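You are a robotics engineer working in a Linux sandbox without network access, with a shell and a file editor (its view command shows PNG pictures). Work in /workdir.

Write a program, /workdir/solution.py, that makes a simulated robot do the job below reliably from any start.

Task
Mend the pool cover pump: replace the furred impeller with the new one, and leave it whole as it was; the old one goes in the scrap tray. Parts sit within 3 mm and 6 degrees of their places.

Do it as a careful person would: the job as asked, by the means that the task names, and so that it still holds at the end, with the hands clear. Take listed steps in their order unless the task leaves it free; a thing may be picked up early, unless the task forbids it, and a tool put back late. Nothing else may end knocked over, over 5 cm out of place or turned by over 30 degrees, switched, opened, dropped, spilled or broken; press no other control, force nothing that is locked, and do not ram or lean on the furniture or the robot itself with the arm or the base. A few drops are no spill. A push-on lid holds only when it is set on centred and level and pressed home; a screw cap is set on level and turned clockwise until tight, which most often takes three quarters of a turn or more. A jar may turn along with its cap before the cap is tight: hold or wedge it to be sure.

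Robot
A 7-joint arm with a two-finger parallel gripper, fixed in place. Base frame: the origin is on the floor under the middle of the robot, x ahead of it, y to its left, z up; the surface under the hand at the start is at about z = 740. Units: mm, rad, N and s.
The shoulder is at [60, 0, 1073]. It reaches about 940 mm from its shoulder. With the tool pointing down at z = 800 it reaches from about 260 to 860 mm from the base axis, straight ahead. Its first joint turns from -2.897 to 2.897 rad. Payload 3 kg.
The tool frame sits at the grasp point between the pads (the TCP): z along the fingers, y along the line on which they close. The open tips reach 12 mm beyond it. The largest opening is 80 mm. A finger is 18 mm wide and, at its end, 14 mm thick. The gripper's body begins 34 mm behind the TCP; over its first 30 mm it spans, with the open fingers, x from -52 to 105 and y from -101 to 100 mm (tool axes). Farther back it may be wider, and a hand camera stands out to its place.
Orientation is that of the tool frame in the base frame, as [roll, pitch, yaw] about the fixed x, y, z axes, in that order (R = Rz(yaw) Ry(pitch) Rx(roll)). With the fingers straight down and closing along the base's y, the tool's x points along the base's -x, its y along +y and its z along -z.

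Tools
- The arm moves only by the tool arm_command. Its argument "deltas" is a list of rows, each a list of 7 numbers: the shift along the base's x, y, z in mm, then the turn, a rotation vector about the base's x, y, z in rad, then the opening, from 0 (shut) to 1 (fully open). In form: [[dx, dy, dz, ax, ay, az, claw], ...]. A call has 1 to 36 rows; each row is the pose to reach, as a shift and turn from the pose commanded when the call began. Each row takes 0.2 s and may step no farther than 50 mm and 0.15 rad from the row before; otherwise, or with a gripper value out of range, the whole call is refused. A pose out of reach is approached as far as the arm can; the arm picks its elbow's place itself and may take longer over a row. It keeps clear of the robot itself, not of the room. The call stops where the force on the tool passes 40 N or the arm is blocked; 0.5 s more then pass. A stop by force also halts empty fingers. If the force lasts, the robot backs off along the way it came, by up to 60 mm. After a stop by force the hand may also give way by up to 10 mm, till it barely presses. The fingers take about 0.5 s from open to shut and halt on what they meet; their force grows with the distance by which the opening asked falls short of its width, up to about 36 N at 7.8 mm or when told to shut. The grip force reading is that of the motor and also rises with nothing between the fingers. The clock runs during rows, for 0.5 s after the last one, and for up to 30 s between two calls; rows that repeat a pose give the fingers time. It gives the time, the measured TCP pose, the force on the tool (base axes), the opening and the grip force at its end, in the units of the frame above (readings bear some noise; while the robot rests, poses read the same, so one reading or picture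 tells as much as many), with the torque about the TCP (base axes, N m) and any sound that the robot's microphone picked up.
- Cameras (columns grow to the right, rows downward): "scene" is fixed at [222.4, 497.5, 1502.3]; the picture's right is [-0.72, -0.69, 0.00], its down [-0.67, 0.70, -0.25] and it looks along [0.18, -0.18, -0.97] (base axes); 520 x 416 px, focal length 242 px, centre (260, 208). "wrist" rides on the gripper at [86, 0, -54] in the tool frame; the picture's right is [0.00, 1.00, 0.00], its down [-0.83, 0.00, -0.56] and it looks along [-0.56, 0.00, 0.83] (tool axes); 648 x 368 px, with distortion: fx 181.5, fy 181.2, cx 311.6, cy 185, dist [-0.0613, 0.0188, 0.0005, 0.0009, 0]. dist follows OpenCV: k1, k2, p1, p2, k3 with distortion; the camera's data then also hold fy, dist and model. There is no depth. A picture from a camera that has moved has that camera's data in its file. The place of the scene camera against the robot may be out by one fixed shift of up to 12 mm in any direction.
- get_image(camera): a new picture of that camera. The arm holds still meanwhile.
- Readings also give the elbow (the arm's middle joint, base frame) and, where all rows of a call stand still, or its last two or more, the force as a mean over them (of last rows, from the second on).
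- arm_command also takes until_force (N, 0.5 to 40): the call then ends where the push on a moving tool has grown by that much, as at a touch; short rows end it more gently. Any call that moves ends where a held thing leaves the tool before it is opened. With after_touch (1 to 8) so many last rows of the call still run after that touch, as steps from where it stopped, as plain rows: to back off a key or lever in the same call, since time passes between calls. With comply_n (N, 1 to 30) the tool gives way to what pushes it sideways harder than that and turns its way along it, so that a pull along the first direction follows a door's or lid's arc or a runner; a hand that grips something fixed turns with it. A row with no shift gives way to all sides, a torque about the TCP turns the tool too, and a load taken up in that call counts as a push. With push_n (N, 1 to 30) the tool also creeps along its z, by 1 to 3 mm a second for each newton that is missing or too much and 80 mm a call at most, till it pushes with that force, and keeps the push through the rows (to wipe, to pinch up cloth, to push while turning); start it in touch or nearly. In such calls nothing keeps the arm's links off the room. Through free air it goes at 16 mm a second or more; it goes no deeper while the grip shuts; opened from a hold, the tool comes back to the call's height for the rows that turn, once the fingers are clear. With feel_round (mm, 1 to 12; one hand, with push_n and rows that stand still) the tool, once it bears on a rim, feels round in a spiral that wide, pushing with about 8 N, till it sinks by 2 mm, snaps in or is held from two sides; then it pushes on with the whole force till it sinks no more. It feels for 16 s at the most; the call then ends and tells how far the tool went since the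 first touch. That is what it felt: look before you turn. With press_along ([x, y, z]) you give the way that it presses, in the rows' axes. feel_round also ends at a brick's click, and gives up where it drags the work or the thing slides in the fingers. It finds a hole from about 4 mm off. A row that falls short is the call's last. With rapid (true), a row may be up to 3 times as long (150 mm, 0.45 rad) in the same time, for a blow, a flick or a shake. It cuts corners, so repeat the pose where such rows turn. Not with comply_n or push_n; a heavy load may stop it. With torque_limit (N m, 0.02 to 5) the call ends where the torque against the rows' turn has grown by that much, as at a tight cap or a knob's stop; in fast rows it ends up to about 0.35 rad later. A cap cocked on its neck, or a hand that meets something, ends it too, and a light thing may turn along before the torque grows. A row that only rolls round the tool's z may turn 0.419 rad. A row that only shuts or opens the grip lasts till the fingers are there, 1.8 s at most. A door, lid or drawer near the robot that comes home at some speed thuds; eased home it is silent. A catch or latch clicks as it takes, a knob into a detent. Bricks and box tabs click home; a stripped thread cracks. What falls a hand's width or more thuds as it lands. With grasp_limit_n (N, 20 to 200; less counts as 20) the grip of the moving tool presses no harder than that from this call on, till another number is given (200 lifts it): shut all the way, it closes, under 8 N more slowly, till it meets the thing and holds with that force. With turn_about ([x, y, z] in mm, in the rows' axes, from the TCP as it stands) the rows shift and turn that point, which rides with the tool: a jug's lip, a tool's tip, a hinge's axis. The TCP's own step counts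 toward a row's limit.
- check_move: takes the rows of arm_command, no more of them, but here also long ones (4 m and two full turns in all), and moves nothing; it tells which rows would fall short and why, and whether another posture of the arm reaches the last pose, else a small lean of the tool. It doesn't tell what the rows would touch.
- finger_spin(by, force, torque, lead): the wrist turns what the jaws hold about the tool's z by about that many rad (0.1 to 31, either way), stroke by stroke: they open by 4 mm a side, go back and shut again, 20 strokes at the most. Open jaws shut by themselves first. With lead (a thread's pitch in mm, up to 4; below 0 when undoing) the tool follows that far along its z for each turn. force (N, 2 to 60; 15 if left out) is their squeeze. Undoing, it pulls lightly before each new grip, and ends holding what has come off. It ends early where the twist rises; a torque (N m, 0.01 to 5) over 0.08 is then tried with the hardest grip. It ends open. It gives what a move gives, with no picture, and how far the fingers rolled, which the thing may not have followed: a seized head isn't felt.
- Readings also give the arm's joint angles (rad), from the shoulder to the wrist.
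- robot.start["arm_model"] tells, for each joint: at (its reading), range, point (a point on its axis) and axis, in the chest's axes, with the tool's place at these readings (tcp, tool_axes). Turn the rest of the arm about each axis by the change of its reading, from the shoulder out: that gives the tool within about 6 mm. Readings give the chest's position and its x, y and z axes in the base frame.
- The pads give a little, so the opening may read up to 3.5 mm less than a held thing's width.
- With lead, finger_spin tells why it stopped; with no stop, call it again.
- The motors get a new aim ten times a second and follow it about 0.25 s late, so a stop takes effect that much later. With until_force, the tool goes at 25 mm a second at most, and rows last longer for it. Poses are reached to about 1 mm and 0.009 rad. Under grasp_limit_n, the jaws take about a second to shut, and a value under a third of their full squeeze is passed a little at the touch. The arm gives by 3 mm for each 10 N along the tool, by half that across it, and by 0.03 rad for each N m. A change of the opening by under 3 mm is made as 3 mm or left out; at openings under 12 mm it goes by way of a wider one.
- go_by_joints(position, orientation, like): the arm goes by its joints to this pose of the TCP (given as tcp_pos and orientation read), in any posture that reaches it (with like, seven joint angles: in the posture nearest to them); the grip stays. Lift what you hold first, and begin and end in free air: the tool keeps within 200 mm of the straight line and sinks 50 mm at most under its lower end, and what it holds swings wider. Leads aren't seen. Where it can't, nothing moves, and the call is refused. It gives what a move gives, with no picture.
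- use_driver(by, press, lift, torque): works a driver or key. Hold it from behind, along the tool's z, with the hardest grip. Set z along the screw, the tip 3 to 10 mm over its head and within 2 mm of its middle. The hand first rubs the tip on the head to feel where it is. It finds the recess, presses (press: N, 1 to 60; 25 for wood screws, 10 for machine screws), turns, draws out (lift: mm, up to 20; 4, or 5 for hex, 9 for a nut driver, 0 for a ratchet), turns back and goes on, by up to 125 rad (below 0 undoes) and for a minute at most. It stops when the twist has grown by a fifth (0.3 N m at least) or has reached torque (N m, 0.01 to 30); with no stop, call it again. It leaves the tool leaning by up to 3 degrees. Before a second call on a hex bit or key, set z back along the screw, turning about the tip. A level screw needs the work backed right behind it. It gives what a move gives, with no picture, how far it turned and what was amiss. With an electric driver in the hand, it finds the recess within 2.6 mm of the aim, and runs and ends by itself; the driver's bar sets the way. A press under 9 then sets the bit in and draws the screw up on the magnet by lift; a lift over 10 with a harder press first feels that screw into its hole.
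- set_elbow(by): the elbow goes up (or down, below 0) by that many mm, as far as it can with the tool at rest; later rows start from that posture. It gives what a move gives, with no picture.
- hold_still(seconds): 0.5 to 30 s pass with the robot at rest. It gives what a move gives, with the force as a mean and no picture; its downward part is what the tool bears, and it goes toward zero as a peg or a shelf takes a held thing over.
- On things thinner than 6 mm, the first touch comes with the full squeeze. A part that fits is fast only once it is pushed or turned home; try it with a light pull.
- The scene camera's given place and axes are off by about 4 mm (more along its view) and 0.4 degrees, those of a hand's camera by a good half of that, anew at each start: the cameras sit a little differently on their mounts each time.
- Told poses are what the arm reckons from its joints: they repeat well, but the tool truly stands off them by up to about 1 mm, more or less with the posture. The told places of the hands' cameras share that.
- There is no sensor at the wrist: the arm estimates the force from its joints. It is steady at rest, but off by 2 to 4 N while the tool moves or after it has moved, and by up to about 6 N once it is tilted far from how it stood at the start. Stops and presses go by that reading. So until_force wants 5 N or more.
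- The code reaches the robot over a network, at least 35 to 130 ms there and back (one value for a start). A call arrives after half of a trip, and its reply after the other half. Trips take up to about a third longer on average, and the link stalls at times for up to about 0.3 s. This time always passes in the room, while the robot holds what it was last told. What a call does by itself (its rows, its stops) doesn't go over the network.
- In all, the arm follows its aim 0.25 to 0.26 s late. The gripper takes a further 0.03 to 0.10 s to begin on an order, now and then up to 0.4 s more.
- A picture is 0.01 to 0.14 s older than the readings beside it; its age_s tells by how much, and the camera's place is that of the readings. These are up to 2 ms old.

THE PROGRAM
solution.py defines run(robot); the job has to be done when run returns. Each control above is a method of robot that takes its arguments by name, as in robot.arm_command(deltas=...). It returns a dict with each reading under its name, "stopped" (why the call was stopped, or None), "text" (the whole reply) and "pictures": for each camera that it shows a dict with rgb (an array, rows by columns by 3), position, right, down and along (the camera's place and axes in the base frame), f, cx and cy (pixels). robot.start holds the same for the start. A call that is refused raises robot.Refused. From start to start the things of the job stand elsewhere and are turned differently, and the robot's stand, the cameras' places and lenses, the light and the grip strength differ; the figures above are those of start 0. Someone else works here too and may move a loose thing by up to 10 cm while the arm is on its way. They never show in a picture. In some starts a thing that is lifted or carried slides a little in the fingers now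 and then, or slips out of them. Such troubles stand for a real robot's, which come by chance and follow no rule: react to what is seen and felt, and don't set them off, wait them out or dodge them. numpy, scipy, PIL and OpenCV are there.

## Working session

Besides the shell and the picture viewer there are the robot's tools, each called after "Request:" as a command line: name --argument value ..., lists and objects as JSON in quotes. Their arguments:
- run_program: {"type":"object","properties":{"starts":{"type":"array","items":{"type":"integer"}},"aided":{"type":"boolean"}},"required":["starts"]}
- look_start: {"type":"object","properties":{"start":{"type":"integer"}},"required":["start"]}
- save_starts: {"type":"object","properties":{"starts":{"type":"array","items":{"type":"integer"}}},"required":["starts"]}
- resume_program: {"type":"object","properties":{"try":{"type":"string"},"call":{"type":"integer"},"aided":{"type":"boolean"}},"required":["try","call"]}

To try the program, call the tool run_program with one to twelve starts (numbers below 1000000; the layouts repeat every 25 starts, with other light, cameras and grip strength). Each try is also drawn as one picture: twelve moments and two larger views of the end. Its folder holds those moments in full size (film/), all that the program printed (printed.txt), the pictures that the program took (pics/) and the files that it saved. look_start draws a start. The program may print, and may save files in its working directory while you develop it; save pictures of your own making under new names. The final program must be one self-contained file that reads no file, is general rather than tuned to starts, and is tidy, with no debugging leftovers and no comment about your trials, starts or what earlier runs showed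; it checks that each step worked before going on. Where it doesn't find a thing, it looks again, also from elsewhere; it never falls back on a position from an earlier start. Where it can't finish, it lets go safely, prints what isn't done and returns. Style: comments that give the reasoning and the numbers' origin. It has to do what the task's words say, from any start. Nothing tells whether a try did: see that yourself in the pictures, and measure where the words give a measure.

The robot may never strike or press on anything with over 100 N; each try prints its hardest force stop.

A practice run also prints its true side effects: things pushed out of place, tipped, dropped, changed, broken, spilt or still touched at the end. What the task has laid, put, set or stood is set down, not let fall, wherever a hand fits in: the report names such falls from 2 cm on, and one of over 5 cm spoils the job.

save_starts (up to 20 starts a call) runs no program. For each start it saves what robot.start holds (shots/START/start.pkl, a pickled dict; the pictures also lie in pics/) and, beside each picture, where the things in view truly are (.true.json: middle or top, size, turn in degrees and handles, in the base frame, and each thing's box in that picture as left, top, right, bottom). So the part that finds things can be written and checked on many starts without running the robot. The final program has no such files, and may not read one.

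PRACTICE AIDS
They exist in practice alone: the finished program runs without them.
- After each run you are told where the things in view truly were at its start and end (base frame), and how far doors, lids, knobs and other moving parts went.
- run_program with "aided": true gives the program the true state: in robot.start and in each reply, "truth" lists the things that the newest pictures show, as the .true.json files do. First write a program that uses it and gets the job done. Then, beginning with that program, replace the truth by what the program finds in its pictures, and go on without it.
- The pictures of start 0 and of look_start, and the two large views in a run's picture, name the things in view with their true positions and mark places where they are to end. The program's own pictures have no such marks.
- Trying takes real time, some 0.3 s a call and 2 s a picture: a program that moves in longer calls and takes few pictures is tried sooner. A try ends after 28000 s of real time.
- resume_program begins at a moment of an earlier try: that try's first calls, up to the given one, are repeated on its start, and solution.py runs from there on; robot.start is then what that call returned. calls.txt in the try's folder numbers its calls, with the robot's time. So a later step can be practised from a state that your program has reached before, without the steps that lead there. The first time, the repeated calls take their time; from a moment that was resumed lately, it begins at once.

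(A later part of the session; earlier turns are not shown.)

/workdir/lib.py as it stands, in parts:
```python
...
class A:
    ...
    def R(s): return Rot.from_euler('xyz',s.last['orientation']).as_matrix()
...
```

View /workdir/pics/m.png

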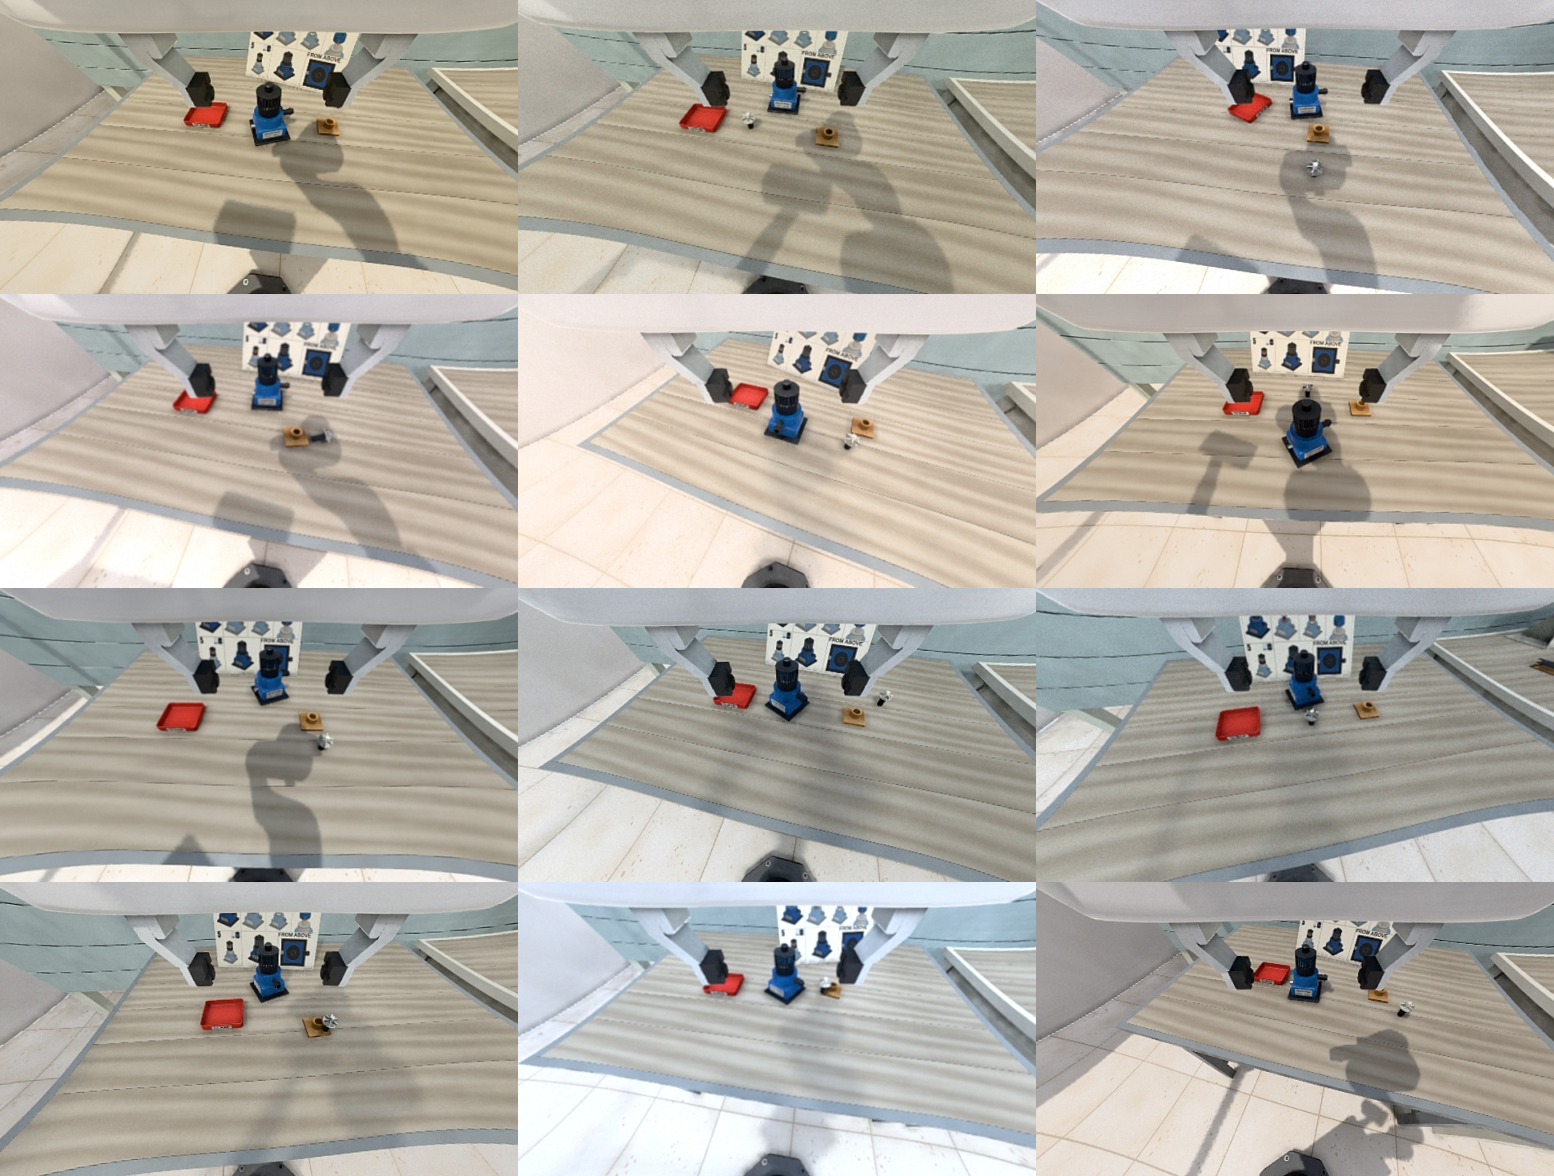

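```bash
cd /workdir; ls; cat lib.py; cat lib2.py; cat mk.sh pr.sh
```

```text
e1.py
e2.py
e3.py
e4.py
e5.py
e6.py
e7.py
e8.py
e9.py
hist.py
lib.py
lib2.py
mk.sh
mont.py
pics
pr.sh
runs
shots
solution.py
start0
summ.py
import numpy as np, cv2, pickle, math
from scipy.spatial.transform import Rotation as Rot
def tool_R(az, tilt=0.0):
    """az: heading in which the camera looks (rad). tilt>0 leans the fingers away from the camera side"""
    R0=np.array([[-1,0,0],[0,1,0],[0,0,-1.]])
    return Rot.from_euler('z',az).as_matrix()@Rot.from_euler('y',-tilt).as_matrix()@R0
CAM=np.array([86,0,-54.])
class A:
    def __init__(s,robot):
        s.r=robot; s.last=robot.start; s.claw=1.0 if robot.start['finger_gap']>78 else 0.0; s.n=0
    @property
    def p(s): return np.array(s.last['tcp_pos'],float)
    @property
    def R(s): return Rot.from_euler('xyz',s.last['orientation']).as_matrix()
    def cmd(s,rows,**k):
        s.last=s.r.arm_command(deltas=[list(map(float,r)) for r in rows],**k); return s.last
    def show(s,tag=''):
        l=s.last
        print(tag,'t',l['clock'],'p',l['tcp_pos'],'o',l['orientation'],'F',l['ft_force'],'T',l['torque'],'gap',l['finger_gap'],l['grip_force'],'stop',l['stopped'], [x for x in l['text'].split('\n') if 'sound' in x or 'heard' in x])
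    def go(s,p,R=None,claw=None,step=45,astep=0.14,**k):
        if claw is not None: s.claw=claw
        if R is None: R=s.R
        for it in range(3):
            d=np.array(p,float)-s.p; rv=Rot.from_matrix(R@s.R.T).as_rotvec()
            n=max(1,math.ceil(np.linalg.norm(d)/step),math.ceil(np.linalg.norm(rv)/astep))
            rows=[list(d*i/n)+list(rv*i/n)+[s.claw] for i in range(1,n+1)]
            s.cmd(rows[:36],**k)
            if n<=36 or s.last['stopped']: break
        return s.last
    def grip(s,claw,**k):
        s.claw=claw
        return s.cmd([[0]*6+[claw]]*3,**k)
    def pic(s,name=None):
        r=s.r.get_image(camera='wrist')
        if name:
            pickle.dump(r,open(name+'.pkl','wb'))
        return r['pictures']['wrist']
    def look(s,target,dist,az,tilt=0,name=None):
        R=tool_R(az,tilt)
        along=R@np.array([-0.5633,0,0.8263])
        c=np.array(target)-along*dist
        s.go(c-R@CAM,R); s.show(name)
        return s.pic(name)
def tr(a,*names):
    for t in a.last.get('truth',[]):
        if not names or any(n in t['name'] for n in names): print('   ',t['name'],t.get('centre',t.get('top')),t['size'],t['yaw'],t.get('tilt'),t.get('foot_top_z'))
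r=np.radians
SH=np.array([60,0,1073.])
def head(p): return math.atan2(p[1],p[0]-60)
def lean(p,z,lo=10,d=0):
    rho=math.hypot(p[0]-60,p[1])
    for t in range(lo,46):
        w=rho-88*math.cos(r(t))-207*math.sin(r(t))*math.cos(d); h=z+207*math.cos(r(t))-1073
        if math.hypot(w,h)<695: break
    return r(t)
class B(A):
    T={}
    def snap(s,tag):
        res=s.r.get_image(camera='wrist'); s.n+=1
        for t in res.get('truth',[]): s.T[t['name']]=t
        res['all']=dict(s.T); res['last']={k:v for k,v in s.last.items() if k not in('pictures',)}; res['pictures']={'wrist':res['pictures']['wrist']}
        pickle.dump(res,open(f'd{s.n:02d}_{tag}.pkl','wb'))
        s.seen={t['name'] for t in res.get('truth',[])}
    def c(s,n): return np.array(s.T[n].get('centre',s.T[n].get('top')))
    def at(s,xy,z,R=None,**k): return s.go([xy[0],xy[1],z],R,**k)
    def rep(s,tag,n):
        t=s.T[n]; print(tag,s.last['clock'],n,'rel',np.round(s.c(n)-s.p,1),'tilt',t['tilt'],'gap',s.last['finger_gap'],s.last['grip_force'],'' if n in s.seen else 'UNSEEN')
def heard(l): return [x for x in l['text'].split('\n') if 'heard' in x]
#!/bin/bash
cat lib.py "$1" > solution.py
#!/bin/bash
R=${1:-$(ls -d runs/*|tail -1)}
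cat $R/printed.txt | sed 's/stop stopped in row.*got/STOP/; s/o \[[^]]*\]//; s/T \[[^]]*\]//'| cut -c1-170
```

```bash
cd /workdir; cat e8.py; cat mont.py; cat hist.py; ls runs; ls runs/011_start1 | head -60
```

```text
r=np.radians
SH=np.array([60,0,1073.])
def head(p): return math.atan2(p[1],p[0]-60)
def lean(p,z,lo=10,d=0):
    rho=math.hypot(p[0]-60,p[1])
    for t in range(lo,46):
        w=rho-88*math.cos(r(t))-207*math.sin(r(t))*math.cos(d); h=z+207*math.cos(r(t))-1073
        if math.hypot(w,h)<695: break
    return r(t)
class B(A):
    T={}
    def snap(s,tag):
        res=s.r.get_image(camera='wrist'); s.n+=1
        for t in res.get('truth',[]): s.T[t['name']]=t
        res['all']=dict(s.T); res['pictures']={'wrist':res['pictures']['wrist']}
        pickle.dump(res,open(f'd{s.n:02d}_{tag}.pkl','wb'))
        s.seen={t['name'] for t in res.get('truth',[])}
    def c(s,n): return np.array(s.T[n].get('centre',s.T[n].get('top')))
    def at(s,xy,z,R=None,**k): return s.go([xy[0],xy[1],z],R,**k)
    def rep(s,tag,n):
        t=s.T[n]; print(tag,s.last['clock'],n,'rel',np.round(s.c(n)-s.p,1),'tilt',t['tilt'],'gap',s.last['finger_gap'],s.last['grip_force'],'' if n in s.seen else 'UNSEEN')
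def heard(l): return [x for x in l['text'].split('\n') if 'heard' in x]
def run(robot):
    a=B(robot)
    for t in robot.start['truth']: a.T[t['name']]=t
    h=head(a.p)
    a.go([60+450*math.cos(h),450*math.sin(h),1100],tool_R(h)); a.snap('first')
    P=a.c('strainer cage')[:2]; hp=head(P)
    for dh,rho,z in ((-22,480,1060),(0,430,1060),(22,480,1060)):
        h=hp+r(dh); a.go([60+rho*math.cos(h),rho*math.sin(h),z],tool_R(h)); a.snap('survey')
    print({k:(v.get('centre',v.get('top')),v['yaw'],v.get('tilt')) for k,v in a.T.items()})
    P=a.c('strainer cage')[:2]; hp=head(P); t=lean(P,960); R=tool_R(hp,t)
    a.at(P,1000,R)
    for s in (70,0,-70,-140,0):
        a.at(P,955,R@Rot.from_euler('z',r(-s)).as_matrix()); a.snap('cal')
    P=a.c('strainer cage')[:2]
    obst=[(a.c(n)[:2],rad) for n,rad in (('pool cover pump',85),('new impeller',45),('scrap',75),('impeller holder',50))]
    spots=[]
    for k in range(2):
        best=None
        for rho in range(440,720,10):
            for dh in range(-40,41,2):
                h=hp+r(dh); q=np.array([60+rho*math.cos(h),rho*math.sin(h)])
                if q.sum()*.7071<430: continue
                cl=min(np.linalg.norm(q-c)-rad for c,rad in obst)
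                sc=min(cl,115)-0.1*np.linalg.norm(q-P)
                if best is None or sc>best[0]: best=(sc,q)
        spots.append(best[1]); obst.append((best[1],35))
    def pull(zup,n):
        for i in range(7):
            a.cmd([[0,0,3,0,0,0,0]]); 
            if heard(a.last): break
            f=a.last['ft_force'][2]
        print('pull',i,heard(a.last),f if i else 0)
        a.at(a.p,zup,step=20); a.snap('held'); a.rep('lifted',n)
    def park(q,z,zup,n,R):
        a.at(q,zup,R,step=30); a.snap('held'); a.rep('carried',n)
        a.at(q,z+12,R,step=25); a.at(q,z-8,R,step=3,until_force=6); print('parked',a.p[2])
        a.grip(1); a.at(q,z+50,R,step=25); a.snap('parked'); a.at(q,zup,R)
    def take(n,dz,R,zup,claw=1):
        q=a.c(n); a.at(q,zup,R,claw=claw); 
        for k in range(3):
            a.at(q,q[2]+dz+45,R,step=30); a.snap('hover')
            if np.linalg.norm(a.c(n)-q)<4: break
            print('MOVED',n,q,a.c(n)); q=a.c(n)
        a.at(q,q[2]+dz,R,step=4,until_force=8); a.grip(0); a.snap('grip'); a.rep('gripped',n)
    def fit(n,dz,R,zup):
        a.at(a.p,zup,step=25); a.snap('held'); a.rep('lifted',n)
        a.at(P,zup,R,step=30); a.snap('held'); a.rep('carried',n)
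        off=a.c(n)-a.p
        a.at(P-off[:2],zup-15,R,step=10)
        a.at(P-off[:2],dz-off[2]-8,R,step=3,until_force=6); print('touch',a.p[2]+off[2]-dz)
        if 'imp' not in n:
            for i in range(12):
                a.cmd([[0,0,-1.5,0,0,0,0],[0,0,-3,0,0,0,0]])
                if heard(a.last) or a.last['ft_force'][2]>32: break
            print('push',i,heard(a.last),a.last['ft_force'])
            a.cmd([[0,0,a.last['ft_force'][2]*0.5,0,0,0,0]])
        a.grip(1 if 'imp' not in n else .7); a.at(a.p,a.p[2]+45,step=15); a.snap('fitted'); a.at(a.p,zup+10)
    take('strainer cage',15,R,960); pull(965,'strainer cage')
    Rc=tool_R(head(spots[0]),t); park(spots[0],798,965,'strainer cage',Rc)
    a.at(P,940,R); a.snap('over')
    take('pump chamber',1,R,930); pull(905,'pump chamber')
    Rh=tool_R(head(spots[1]),t); park(spots[1],771,905,'pump chamber',Rh)
    a.at(P,905,R); a.snap('over')
    y=r(a.T['furred impeller']['yaw'])+r(90); d=(y-hp+r(30))%r(60)-r(30); hv=hp+d
    Q=a.c('scrap'); to=max(lean(Q,830,d=0),lean(P,910,d=d)); Ro=tool_R(hv,to)
    take('furred impeller',27,Ro,905,.75); a.at(a.p,910,step=20); a.snap('held'); a.rep('lifted','furred impeller')
    park(Q,801,910,'furred impeller',tool_R(head(Q),to))
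    N=a.c('new impeller'); a.at(N-60*np.array([math.cos(head(N)),math.sin(head(N)),0]),920,tool_R(head(N),r(10))); a.snap('near'); N=a.c('new impeller')
    if a.T['new impeller']['tilt']>20:
        print('LYING',a.T['new impeller'])
        for s in (-60,0,60):
            a.at(N,830,tool_R(head(N)+r(s),r(10))); a.snap('lying')
        a.at(N,920)
    else:
        y=r(a.T['new impeller']['yaw'])+r(90); d=(y-head(N)+r(30))%r(60)-r(30)
        tn=max(lean(N,910,d=d),lean(P,910,d=hv-hp))
        take('new impeller',27,tool_R(head(N)+d,tn),910,.75)
        fit('new impeller',824.5,tool_R(hv,tn),910)
    take('pump chamber',1,Rh,915); fit('pump chamber',858,R,905)
    a.at(a.p,940)
    take('strainer cage',15,Rc,940); fit('strainer cage',870.5,R,960)
import sys,pickle,cv2,numpy as np,glob
# mont.py out scale cols files...
out,sc,cols=sys.argv[1],float(sys.argv[2]),int(sys.argv[3])
ims=[]
for f in sys.argv[4:]:
    crop=None
    if '@' in f: f,c=f.split('@'); crop=list(map(int,c.split(',')))
    if f.endswith('.pkl'):
        d=pickle.load(open(f,'rb')); im=(d['pictures']['wrist'] if 'pictures' in d else d)['rgb'][:,:,::-1]
    else: im=cv2.imread(f)
    if crop: im=im[crop[1]:crop[3],crop[0]:crop[2]]
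    ims.append(cv2.resize(im,None,fx=sc,fy=sc,interpolation=cv2.INTER_CUBIC))
import os
if os.environ.get("FLIP","1")=="1": ims=[i[::-1,::-1] for i in ims]
h=max(i.shape[0] for i in ims);w=max(i.shape[1] for i in ims)
ims=[cv2.copyMakeBorder(i,0,h-i.shape[0],0,w-i.shape[1],cv2.BORDER_CONSTANT) for i in ims]
while len(ims)%cols: ims.append(ims[0]*0)
cv2.imwrite(out,np.vstack([np.hstack(ims[i:i+cols]) for i in range(0,len(ims),cols)]))
import sys,pickle,glob,numpy as np
R=sys.argv[1]; names=sys.argv[2:]
prev={}
for f in sorted(glob.glob(R+'/d*.pkl')):
    d=pickle.load(open(f,'rb'))
    s=''
    for t in d.get('truth',[]):
        if any(n in t['name'] for n in names):
            v=(t['centre'],t['yaw'],t['tilt'])
            if prev.get(t['name'])!=v: s+=f" {t['name']} {v}"
            prev[t['name']]=v
    if s: print(f.split('/')[-1],d.get('clock'),d.get('tcp_pos'),d.get('finger_gap'),s)
002_start1
004_start0
005_start0
006_start0
007_start0
008_start0
009_start0
010_start0
011_start1
011_start12
011_start13
011_start18
011_start2
011_start20
011_start3
011_start4
011_start5
011_start6
011_start7
011_start8
012_start20
012_start7
012_start8
calls.txt
d01_first.pkl
d02_survey.pkl
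d03_survey.pkl
d04_survey.pkl
d05_cal.pkl
d06_cal.pkl
d07_cal.pkl
d08_cal.pkl
d09_cal.pkl
d10_hover.pkl
d11_grip.pkl
d12_held.pkl
d13_held.pkl
d14_parked.pkl
d15_over.pkl
d16_hover.pkl
d17_grip.pkl
d18_held.pkl
d19_held.pkl
d20_parked.pkl
d21_over.pkl
d22_hover.pkl
d23_grip.pkl
d24_held.pkl
d25_held.pkl
d26_parked.pkl
d27_near.pkl
d28_hover.pkl
d29_grip.pkl
d30_held.pkl
d31_held.pkl
d32_fitted.pkl
d33_hover.pkl
d34_grip.pkl
d35_held.pkl
d36_held.pkl
d37_fitted.pkl
d38_hover.pkl
d39_grip.pkl
d40_held.pkl
d41_held.pkl
d42_fitted.pkl
film
film.png
pics
printed.txt
solution.py
```

```bash
cd /workdir; FLIP=1 python mont.py /tmp/m.png 1 3 runs/011_start2/d0[1-6]*.pkl runs/011_start2/d1[0-5]*.pkl; python - <<'E'
import pickle
d=pickle.load(open('/workdir/runs/011_start2/d03_survey.pkl','rb'))
print(d.keys()); 
for t in d['truth']: print(t)
print({k:v for k,v in d['pictures']['wrist'].items() if k!='rgb'})
E
```

```text
dict_keys(['stopped', 'text', 'taken', 'truth', 'pictures', 'all'])
{'name': 'pool cover pump', 'centre': [528.0, 648.0, 787.0], 'size': [134.0, 116.0, 95.0], 'yaw': -44.0, 'tilt': 0, 'foot_top_z': [740.0, 835.0]}
{'name': 'new impeller', 'centre': [357.0, 622.0, 770.0], 'size': [41.0, 41.0, 61.0], 'yaw': -63.0, 'tilt': 0, 'foot_top_z': [740.0, 801.0]}
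{'name': 'filter foam', 'centre': [522.0, 655.0, 874.0], 'size': [48.0, 48.0, 25.0], 'yaw': -44.0, 'tilt': 0, 'foot_top_z': [861.0, 886.0]}
{'name': 'strainer cage', 'centre': [522.0, 655.0, 871.0], 'size': [63.0, 63.0, 85.0], 'yaw': -44.0, 'tilt': 0, 'foot_top_z': [828.0, 913.0]}
{'name': 'scrap', 'top': [240.0, 750.0, 744.0], 'size': [124.0, 104.0], 'yaw': -45.0}
{'name': 'impeller holder', 'centre': [537.0, 438.0, 756.0], 'size': [70.0, 70.0, 32.0], 'yaw': -45.0, 'tilt': 0, 'foot_top_z': [740.0, 772.0]}
{'position': array([ 258. ,  281.6, 1114.9]), 'right': array([-0.8127,  0.5826, -0.007 ]), 'down': array([0.4777, 0.6733, 0.5644]), 'along': array([ 0.3335,  0.4554, -0.8255]), 'f': 181.5, 'cx': 311.6, 'cy': 185.0, 'fy': 181.2, 'dist': array([-0.0613,  0.0188,  0.0005,  0.0009,  0.    ]), 'model': 'radial', 'age_s': 0.046}
```

View /tmp/m.png

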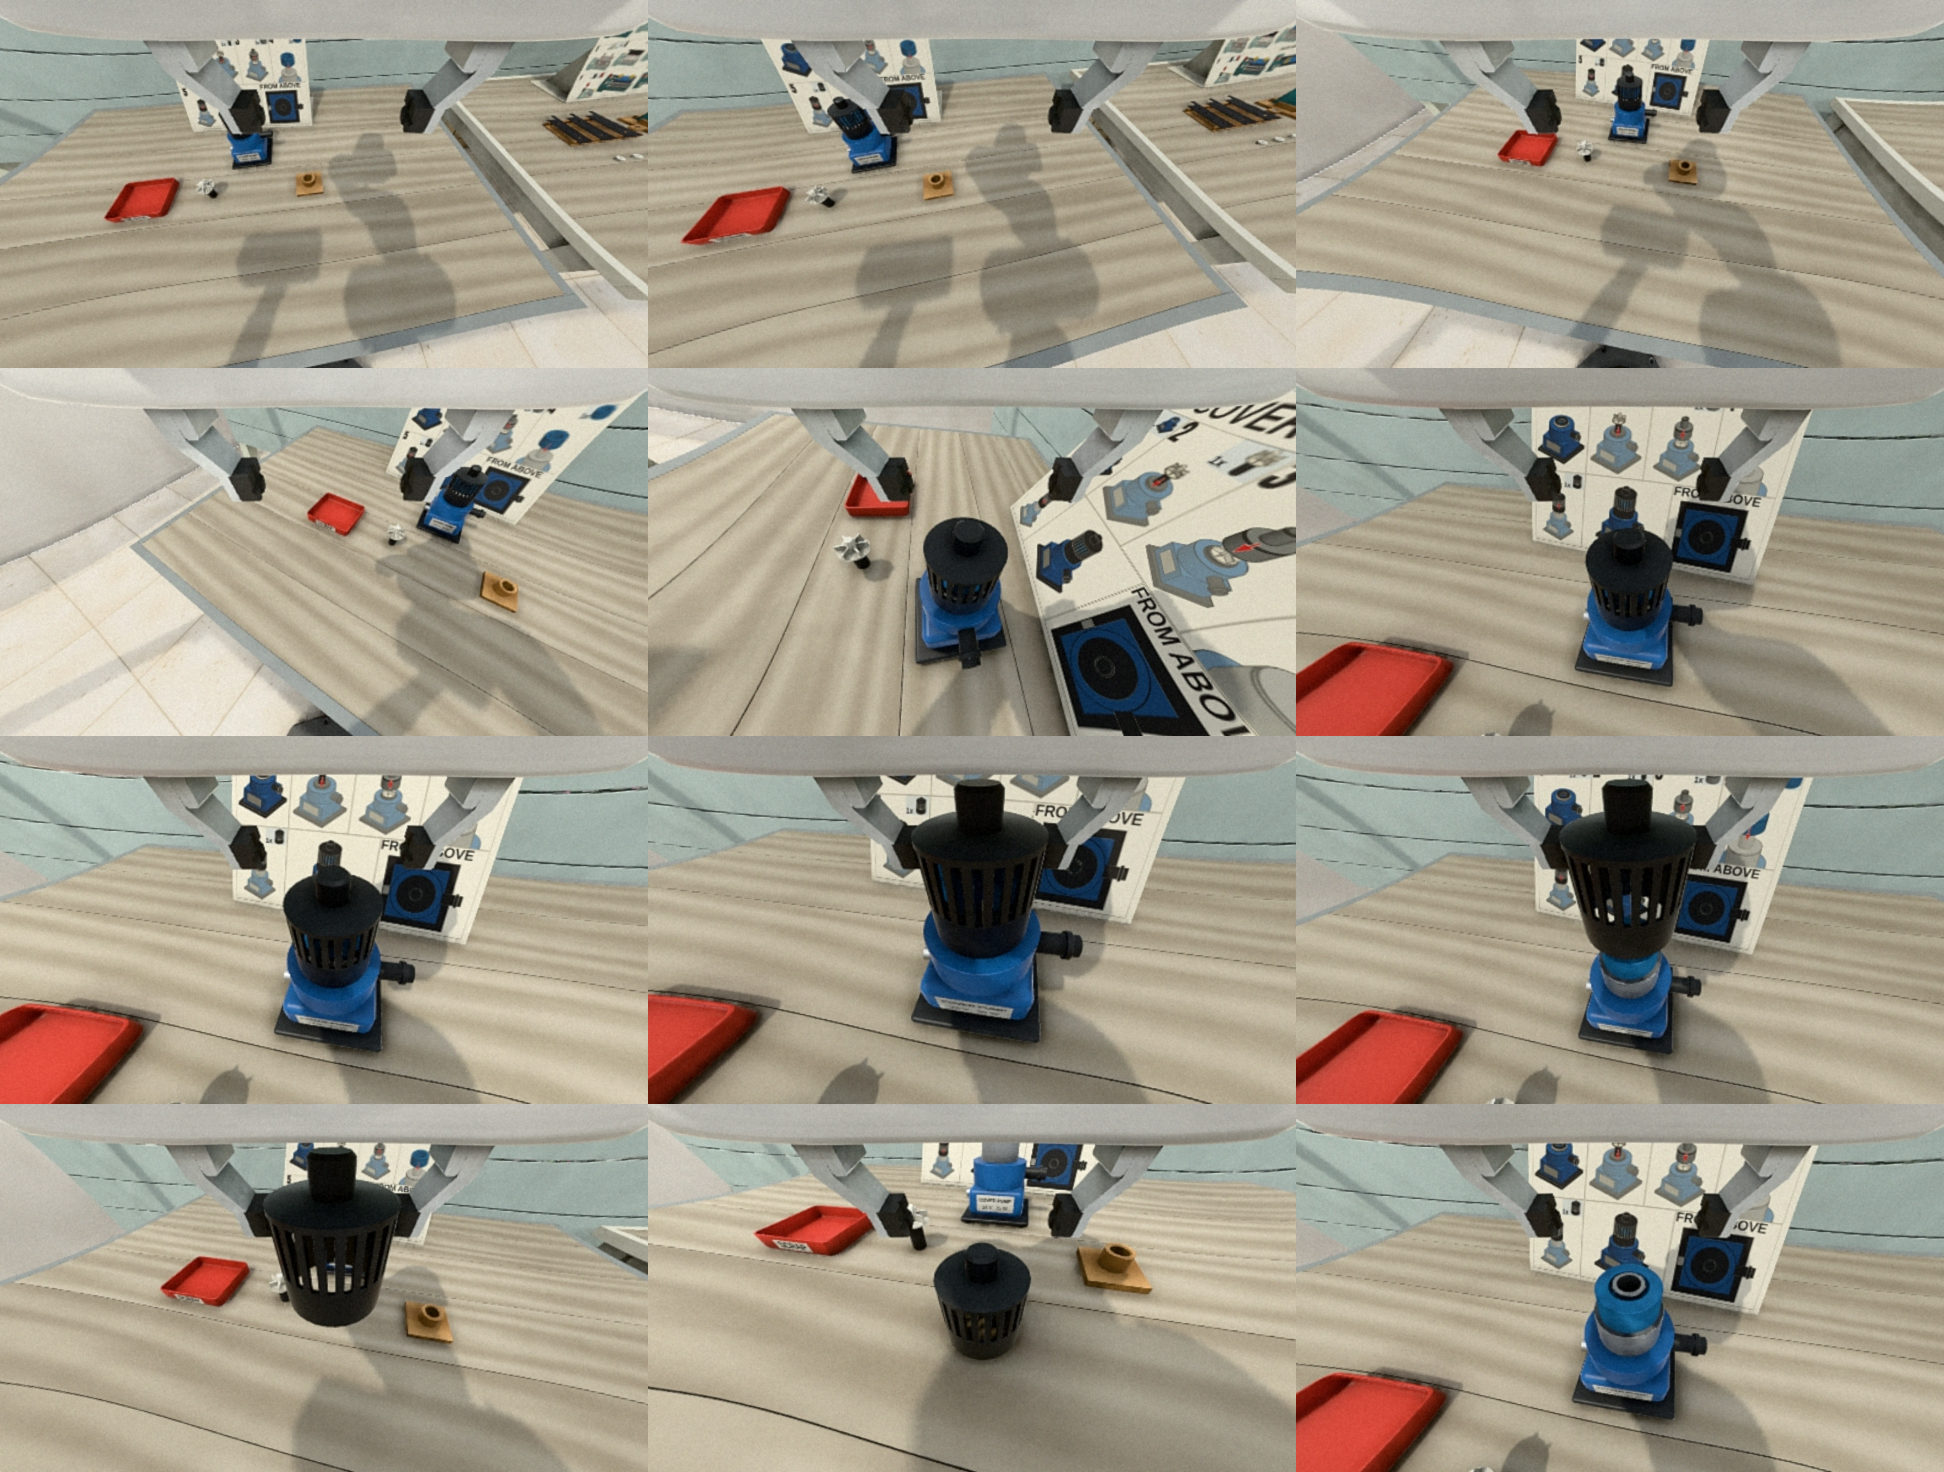

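```bash
cd /workdir; python - <<'E'
import pickle,json,glob,numpy as np
from scipy.spatial.transform import Rotation as Rot
for s in range(25):
    st=pickle.load(open(f'shots/{s}/start.pkl','rb'))
    T={}
    for f in glob.glob(f'shots/{s}/pics/*.true.json')+glob.glob(f'shots/{s}/*.true.json'):
        j=json.load(open(f))
        for t in (j if isinstance(j,list) else j.get('things',j.get('truth',[]))): T[t['name']]=t
    w=st['pictures']['wrist']; R=Rot.from_euler('xyz',st['orientation']).as_matrix()
    c=R.T@(np.array(w['position'])-st['tcp_pos'])
    g=lambda n:(T[n].get('centre',T[n].get('top')),T[n]['yaw']) if n in T else None
    print(s,np.round(st['tcp_pos']).astype(int),np.round(c,1),round(w['f']),g('pool cover pump'),g('new impeller'),g('scrap'),g('impeller holder'))
E
for s in 7 8 20; do echo == $s; ./pr.sh runs/012_start$s | cut -c1-120 | tail -n +2; done
```

```text
0 [ 434  196 1043] [ 84.5  -0.4 -55.2] 182 ([449.0, 645.0, 787.0], 11.0) ([276.0, 437.0, 770.0], -153.0) ([240.0, 750.0, 744.0], -45.0) ([537.0, 439.0, 756.0], -45.0)
1 [ 227  375 1078] [ 83.9  -0.  -55.1] 182 ([486.0, 516.0, 787.0], -25.0) ([766.0, 445.0, 770.0], 130.0) ([346.0, 714.0, 744.0], -45.0) None
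2 [ 464  296 1091] [ 83.8  -0.9 -55.2] 182 ([528.0, 648.0, 787.0], -44.0) ([357.0, 622.0, 770.0], -63.0) ([240.0, 750.0, 744.0], -45.0) ([537.0, 438.0, 756.0], -45.0)
3 [ 103  430 1069] [ 84.9  -0.9 -55. ] 182 ([557.0, 593.0, 787.0], -33.0) ([398.0, 376.0, 770.0], 24.0) ([390.0, 728.0, 744.0], 21.0) None
4 [ 129  419 1127] [ 86.4  -1.1 -55.3] 182 ([510.0, 634.0, 787.0], -38.0) ([534.0, 395.0, 757.0], -29.0) ([276.0, 785.0, 744.0], -45.0) None
5 [ 190  421 1104] [ 86.2   0.9 -55. ] 182 ([338.0, 582.0, 787.0], -136.0) ([477.0, 437.0, 770.0], 100.0) ([276.0, 785.0, 744.0], -45.0) None
6 [ 185  432 1086] [ 87.3   0.1 -55.1] 182 ([469.0, 420.0, 787.0], -15.0) ([625.0, 588.0, 770.0], -19.0) ([417.0, 714.0, 744.0], -45.0) None
7 [ 470    0 1070] [ 86.2   1.3 -55.3] 182 ([620.0, 564.0, 787.0], -22.0) ([552.0, 287.0, 770.0], -34.0) ([311.0, 679.0, 744.0], -45.0) None
8 [   3  398 1094] [ 86.4  -1.6 -55.6] 182 ([452.0, 600.0, 787.0], -73.0) ([738.0, 428.0, 770.0], -120.0) ([311.0, 750.0, 744.0], -45.0) None
9 [  52  422 1146] [ 86.3   1.5 -55.4] 182 ([397.0, 638.0, 787.0], -12.0) ([427.0, 486.0, 770.0], 60.0) ([240.0, 820.0, 744.0], -45.0) None
10 [ 368  364 1122] [ 85.2   1.3 -54.7] 182 ([542.0, 604.0, 787.0], -105.0) ([627.0, 436.0, 770.0], 59.0) ([417.0, 785.0, 744.0], -45.0) None
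11 [ 357  394 1098] [ 86.1   1.2 -55. ] 182 ([469.0, 489.0, 787.0], -35.0) ([623.0, 324.0, 770.0], -55.0) ([346.0, 785.0, 744.0], -45.0) None
12 [ 176  350 1063] [ 86.1  -0.9 -55.3] 182 ([676.0, 437.0, 787.0], -123.0) ([590.0, 352.0, 770.0], -159.0) ([453.0, 537.0, 744.0], -45.0) None
13 [ 454   -2 1128] [ 86.9  -0.3 -55.4] 182 ([644.0, 503.0, 787.0], -114.0) ([614.0, 253.0, 780.0], 138.0) ([452.0, 537.0, 744.0], -45.0) None
14 [ 265  420 1044] [ 86.6   0.8 -55.1] 182 ([427.0, 607.0, 787.0], -96.0) ([391.0, 397.0, 770.0], -161.0) ([276.0, 714.0, 744.0], -45.0) ([573.0, 403.0, 756.0], -45.0)
15 [ 315  448 1100] [ 84.7   0.5 -55.2] 182 ([411.0, 707.0, 787.0], -31.0) ([390.0, 523.0, 770.0], -149.0) ([205.0, 785.0, 744.0], -45.0) ([502.0, 474.0, 756.0], -45.0)
16 [ 352  133 1126] [ 86.4  -1.3 -55.2] 182 ([325.0, 596.0, 787.0], -72.0) ([370.0, 453.0, 770.0], 89.0) ([205.0, 785.0, 744.0], -45.0) None
17 [ 210  369 1057] [ 84.6   0.2 -55.1] 182 ([553.0, 597.0, 787.0], -30.0) ([695.0, 438.0, 770.0], 37.0) ([346.0, 714.0, 744.0], -45.0) None
18 [ -48  483 1077] [ 84.6   0.3 -55.1] 182 ([518.0, 611.0, 787.0], -76.0) ([617.0, 524.0, 780.0], 109.0) ([346.0, 785.0, 744.0], -45.0) None
19 [ 289  480 1143] [ 86.5   1.  -55. ] 182 ([457.0, 583.0, 787.0], -46.0) ([617.0, 548.0, 770.0], -76.0) ([276.0, 714.0, 744.0], -45.0) None
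20 [ 354  287 1128] [ 86.5   0.7 -55.1] 182 ([459.0, 660.0, 787.0], -40.0) ([674.0, 399.0, 770.0], -108.0) ([382.0, 820.0, 744.0], -45.0) None
21 [ 382  300 1068] [ 86.3  -1.  -54.7] 182 ([435.0, 548.0, 787.0], -14.0) ([623.0, 528.0, 770.0], -31.0) ([311.0, 750.0, 744.0], -45.0) ([608.0, 439.0, 756.0], -45.0)
22 [ 364  297 1094] [ 86.7  -1.1 -54.9] 182 ([384.0, 592.0, 787.0], -100.0) ([655.0, 463.0, 770.0], -57.0) ([240.0, 750.0, 744.0], -45.0) ([537.0, 439.0, 756.0], -45.0)
23 [ 177  382 1048] [ 86.5   0.6 -54.9] 182 ([480.0, 654.0, 787.0], -95.0) ([445.0, 479.0, 770.0], -83.0) ([276.0, 714.0, 744.0], -45.0) None
24 [ 220  504 1123] [ 87.3   0.3 -55.1] 182 ([351.0, 617.0, 787.0], -22.0) ([287.0, 486.0, 770.0], 88.0) ([205.0, 785.0, 744.0], -45.0) None
== 7
up 10.8 [  0.  -1. -39.] 0 gap 20.9 26.7  ['heard: pop']
mv 12.7 [  0.   0. -39.] 0 gap 20.9 26.9  []
mv 14.5 [ -0.   0. -39.] 1 gap 20.9 27.5  []
mv 16.4 [ -1.   0. -38.] 1 gap 20.9 27.5  []
grip 24.3 [ -0.   0. -39.] 1 gap 20.9 27.1  []
up 26.6 [  0.   0. -39.] 1 gap 20.9 27.0  []
mv 28.5 [  1.  -0. -40.] 1 gap 20.9 26.7  []
mv 30.2 [  0.   0. -39.] 1 gap 20.9 26.6  []
mv 32.1 [  0.  -0. -40.] 1 gap 20.9 26.5  []
grip 39.7 [  1.   0. -39.] 1 gap 20.9 26.9  []
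up 41.8 [  1.   0. -39.] 1 gap 20.9 27.4  []
mv 43.9 [  1.   0. -40.] 0 gap 20.9 26.7  []
mv 45.6 [  1.   0. -40.] 1 gap 20.9 26.6  []
mv 47.5 [  1.   1. -39.] 1 gap 20.9 26.3  []
grip 60.5 [ -0.  -0. -12.] 0 gap 41.0 26.6  []
up 62.0 [ -1.  -1. -12.] 0 gap 41.0 27.1  []
mv 63.8 [ -1.  -0. -12.] 0 gap 41.0 27.4  []
mv 65.7 [ -0.   0. -13.] 0 gap 41.0 26.8  []
mv 67.6 [ -0.  -0. -12.] 0 gap 41.0 27.2  []
mv 69.5 [ -0.  -0. -12.] 0 gap 41.0 27.2  []
grip 81.0 [  0.   1. -13.] 0 gap 41.0 26.4  []
up 82.5 [  1.   1. -14.] 0 gap 41.0 27.0  []
mv 84.4 [  0.   1. -14.] 0 gap 41.0 27.2  []
mv 86.3 [  0.   2. -14.] 0 gap 41.0 26.6  []
mv 88.2 [  0.   1. -13.] 0 gap 41.0 26.9  []
mv 90.1 [  0.   1. -13.] 0 gap 41.0 26.9  []
grip 102.1 [  0.   0. -13.] 1 gap 41.0 27.2  []
up 103.6 [ -0.   0. -25.] 0 gap 40.7 25.2  []
mv 105.5 [ -1.   0. -25.] 0 gap 40.3 25.9  []
mv 107.3 [ -0.  -0. -24.] 0 gap 40.7 25.8  []
mv 109.2 [ -0.   0. -25.] 0 gap 40.3 25.4  []
mv 111.1 [ -0.  -0. -24.] 0 gap 40.3 25.6  []
grip 121.9 [ -0.   0. -13.] 0 gap 41.0 26.9  []
up 123.4 [  1.   0. -14.] 0 gap 41.0 27.3  []
mv 125.2 [  0.   1. -13.] 0 gap 41.0 26.8  []
mv 127.1 [  1.   1. -14.] 0 gap 41.0 27.2  []
mv 129.0 [  0.  -0. -14.] 0 gap 41.0 27.5  []
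mv 130.9 [  0.   1. -14.] 0 gap 41.0 27.3  []
grip 142.6 [ -1.  -1. -13.] 1 gap 41.0 27.6  []
up 144.1 [ -0.  -1. -12.] 1 gap 41.0 27.2  []
mv 146.0 [  0.  -1. -13.] 1 gap 41.0 27.5  []
mv 147.8 [ -1.  -0. -13.] 1 gap 41.0 26.7  []
mv 149.7 [  0.  -1. -13.] 1 gap 41.0 26.9  []
mv 151.6 [ -0.  -0. -13.] 1 gap 41.0 27.4  []
== 8
up 12.3 [  0.  -0. -40.] 0 gap 20.9 32.5  ['heard: pop']
mv 14.2 [  0.  -0. -39.] 0 gap 20.9 32.6  []
mv 16.0 [ -0.   0. -39.] 0 gap 20.9 33.4  []
mv 17.9 [  0.   0. -39.] 0 gap 20.9 32.5  []
grip 26.0 [ -0.  -1. -39.] 1 gap 20.9 32.7  []
up 28.2 [ -1.  -0. -39.] 1 gap 20.9 32.5  []
mv 30.1 [ -1.  -1. -40.] 1 gap 20.9 32.7  []
mv 31.9 [  0.   0. -39.] 1 gap 20.9 33.0  []
mv 33.7 [ -0.   0. -39.] 1 gap 20.9 32.4  []
grip 41.8 [ -0.  -0. -40.] 0 gap 20.9 33.0  ['heard: snap']
up 43.9 [  0.   0. -40.] 0 gap 20.9 32.8  ['heard: pop']
mv 45.9 [ -0.  -1. -40.] 0 gap 20.9 33.2  []
mv 47.8 [ -0.   0. -41.] 0 gap 20.9 33.0  []
mv 49.8 [  0.  -0. -40.] 0 gap 20.9 33.4  []
grip 62.6 [ -0.   0. -12.] 1 gap 40.9 32.5  []
up 64.1 [  0.   0. -13.] 1 gap 40.9 33.2  []
mv 66.1 [  0.   0. -12.] 1 gap 40.9 33.4  []
mv 68.2 [  1.   1. -12.] 1 gap 40.9 33.2  []
mv 70.2 [  1.  -0. -13.] 1 gap 40.9 33.6  []
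mv 72.2 [  0.   0. -13.] 1 gap 40.9 33.2  []
grip 83.7 [  0.   0. -13.] 0 gap 40.9 32.9  []
up 85.2 [  0.  -0. -13.] 0 gap 40.9 32.5  []
mv 87.2 [ -1.  -0. -14.] 0 gap 40.9 33.3  []
mv 89.3 [  0.  -0. -14.] 0 gap 40.9 32.5  []
mv 91.3 [ -0.   0. -14.] 1 gap 40.9 33.0  []
mv 93.3 [  1.  -1. -13.] 0 gap 40.9 33.1  []
grip 104.6 [  0.   1. -13.] 1 gap 40.9 33.1  []
up 106.2 [  0.   0. -14.] 1 gap 40.9 33.1  []
mv 108.1 [  0.   0. -14.] 1 gap 40.9 33.2  []
mv 110.2 [  1.  -0. -13.] 1 gap 40.9 32.6  []
mv 112.2 [  1.   0. -13.] 1 gap 40.9 33.5  []
mv 114.2 [  1.  -0. -14.] 1 gap 40.9 32.2  []
grip 125.8 [ -0.   0. -13.] 0 gap 40.9 33.0  []
up 127.4 [ -0.   0. -14.] 0 gap 40.9 33.4  []
mv 129.5 [ -0.  -1. -13.] 0 gap 40.9 32.9  []
mv 131.6 [ -0.  -0. -14.] 0 gap 40.9 33.0  []
mv 133.6 [  0.   0. -13.] 0 gap 40.9 33.0  []
mv 135.5 [ -0.   0. -14.] 0 gap 40.9 33.3  []
grip 147.1 [  0.  -0. -13.] 0 gap 40.9 32.8  []
up 148.7 [  0.  -0. -13.] 0 gap 40.9 33.4  []
mv 150.6 [ -1.   0. -13.] 1 gap 40.9 32.7  []
mv 152.6 [ -0.  -0. -14.] 0 gap 40.9 33.0  []
mv 154.5 [ -0.   0. -14.] 1 gap 40.9 32.3  []
mv 156.4 [  0.  -0. -14.] 0 gap 40.9 33.2  []
== 20
up 9.5 [ -0.  -0. -38.] 1 gap 21.0 32.9  ['heard: pop']
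mv 11.3 [  0.  -0. -38.] 1 gap 21.0 33.3  []
mv 13.1 [ -0.  -0. -38.] 1 gap 21.0 32.7  []
mv 14.9 [ -0.  -0. -38.] 1 gap 21.0 32.8  []
grip 22.6 [ -1.  -0. -37.] 1 gap 21.0 33.2  []
up 24.9 [ -1.   0. -38.] 0 gap 21.0 33.1  []
mv 26.5 [  0.   0. -37.] 1 gap 21.0 32.8  []
mv 28.1 [ -1.   0. -38.] 0 gap 21.0 32.8  []
mv 29.9 [ -0.   0. -37.] 0 gap 21.0 33.2  []
grip 37.6 [ -0.   0. -38.] 1 gap 20.8 32.8  []
up 39.8 [  0.   0. -38.] 1 gap 20.8 33.1  []
mv 41.6 [ -0.  -0. -38.] 2 gap 20.8 32.9  []
mv 43.5 [ -0.   0. -39.] 1 gap 20.8 32.8  []
mv 45.3 [ -1.   0. -38.] 1 gap 20.8 33.1  []
grip 57.6 [ -1.   0. -12.] 1 gap 41.0 33.2  []
up 59.0 [ -1.   0. -13.] 1 gap 41.0 32.8  []
mv 60.8 [ -0.   0. -13.] 1 gap 41.0 33.1  []
mv 62.6 [ -1.  -0. -12.] 1 gap 41.0 32.4  []
mv 64.4 [ -1.  -0. -13.] 1 gap 41.0 33.5  []
mv 66.2 [ -1.   0. -12.] 1 gap 41.0 33.4  []
grip 76.8 [ -0.  -0. -12.] 0 gap 41.0 33.1  []
up 78.2 [ -1.   0. -13.] 1 gap 41.0 33.3  []
mv 80.0 [ -0.  -0. -12.] 0 gap 41.0 33.2  []
mv 81.8 [ -0.   0. -13.] 0 gap 41.0 33.2  []
mv 83.6 [ -0.   0. -12.] 1 gap 41.0 33.0  []
mv 85.5 [ -0.   0. -12.] 0 gap 41.0 33.0  []
```

```bash
cd /workdir; R=runs/011_start2; FLIP=1 python mont.py /tmp/m.png 2 4 $R/d06_cal.pkl@190,40,430,320 $R/d14_parked.pkl@190,40,430,320 $R/d16_hover.pkl@190,40,430,320 $R/d19_held.pkl@190,40,430,320 $R/d20_parked.pkl@190,40,430,320 $R/d22_hover.pkl@190,40,430,320 $R/d25_held.pkl@190,40,430,320 $R/d31_held.pkl@190,40,430,320
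```

```text
(no output)
```

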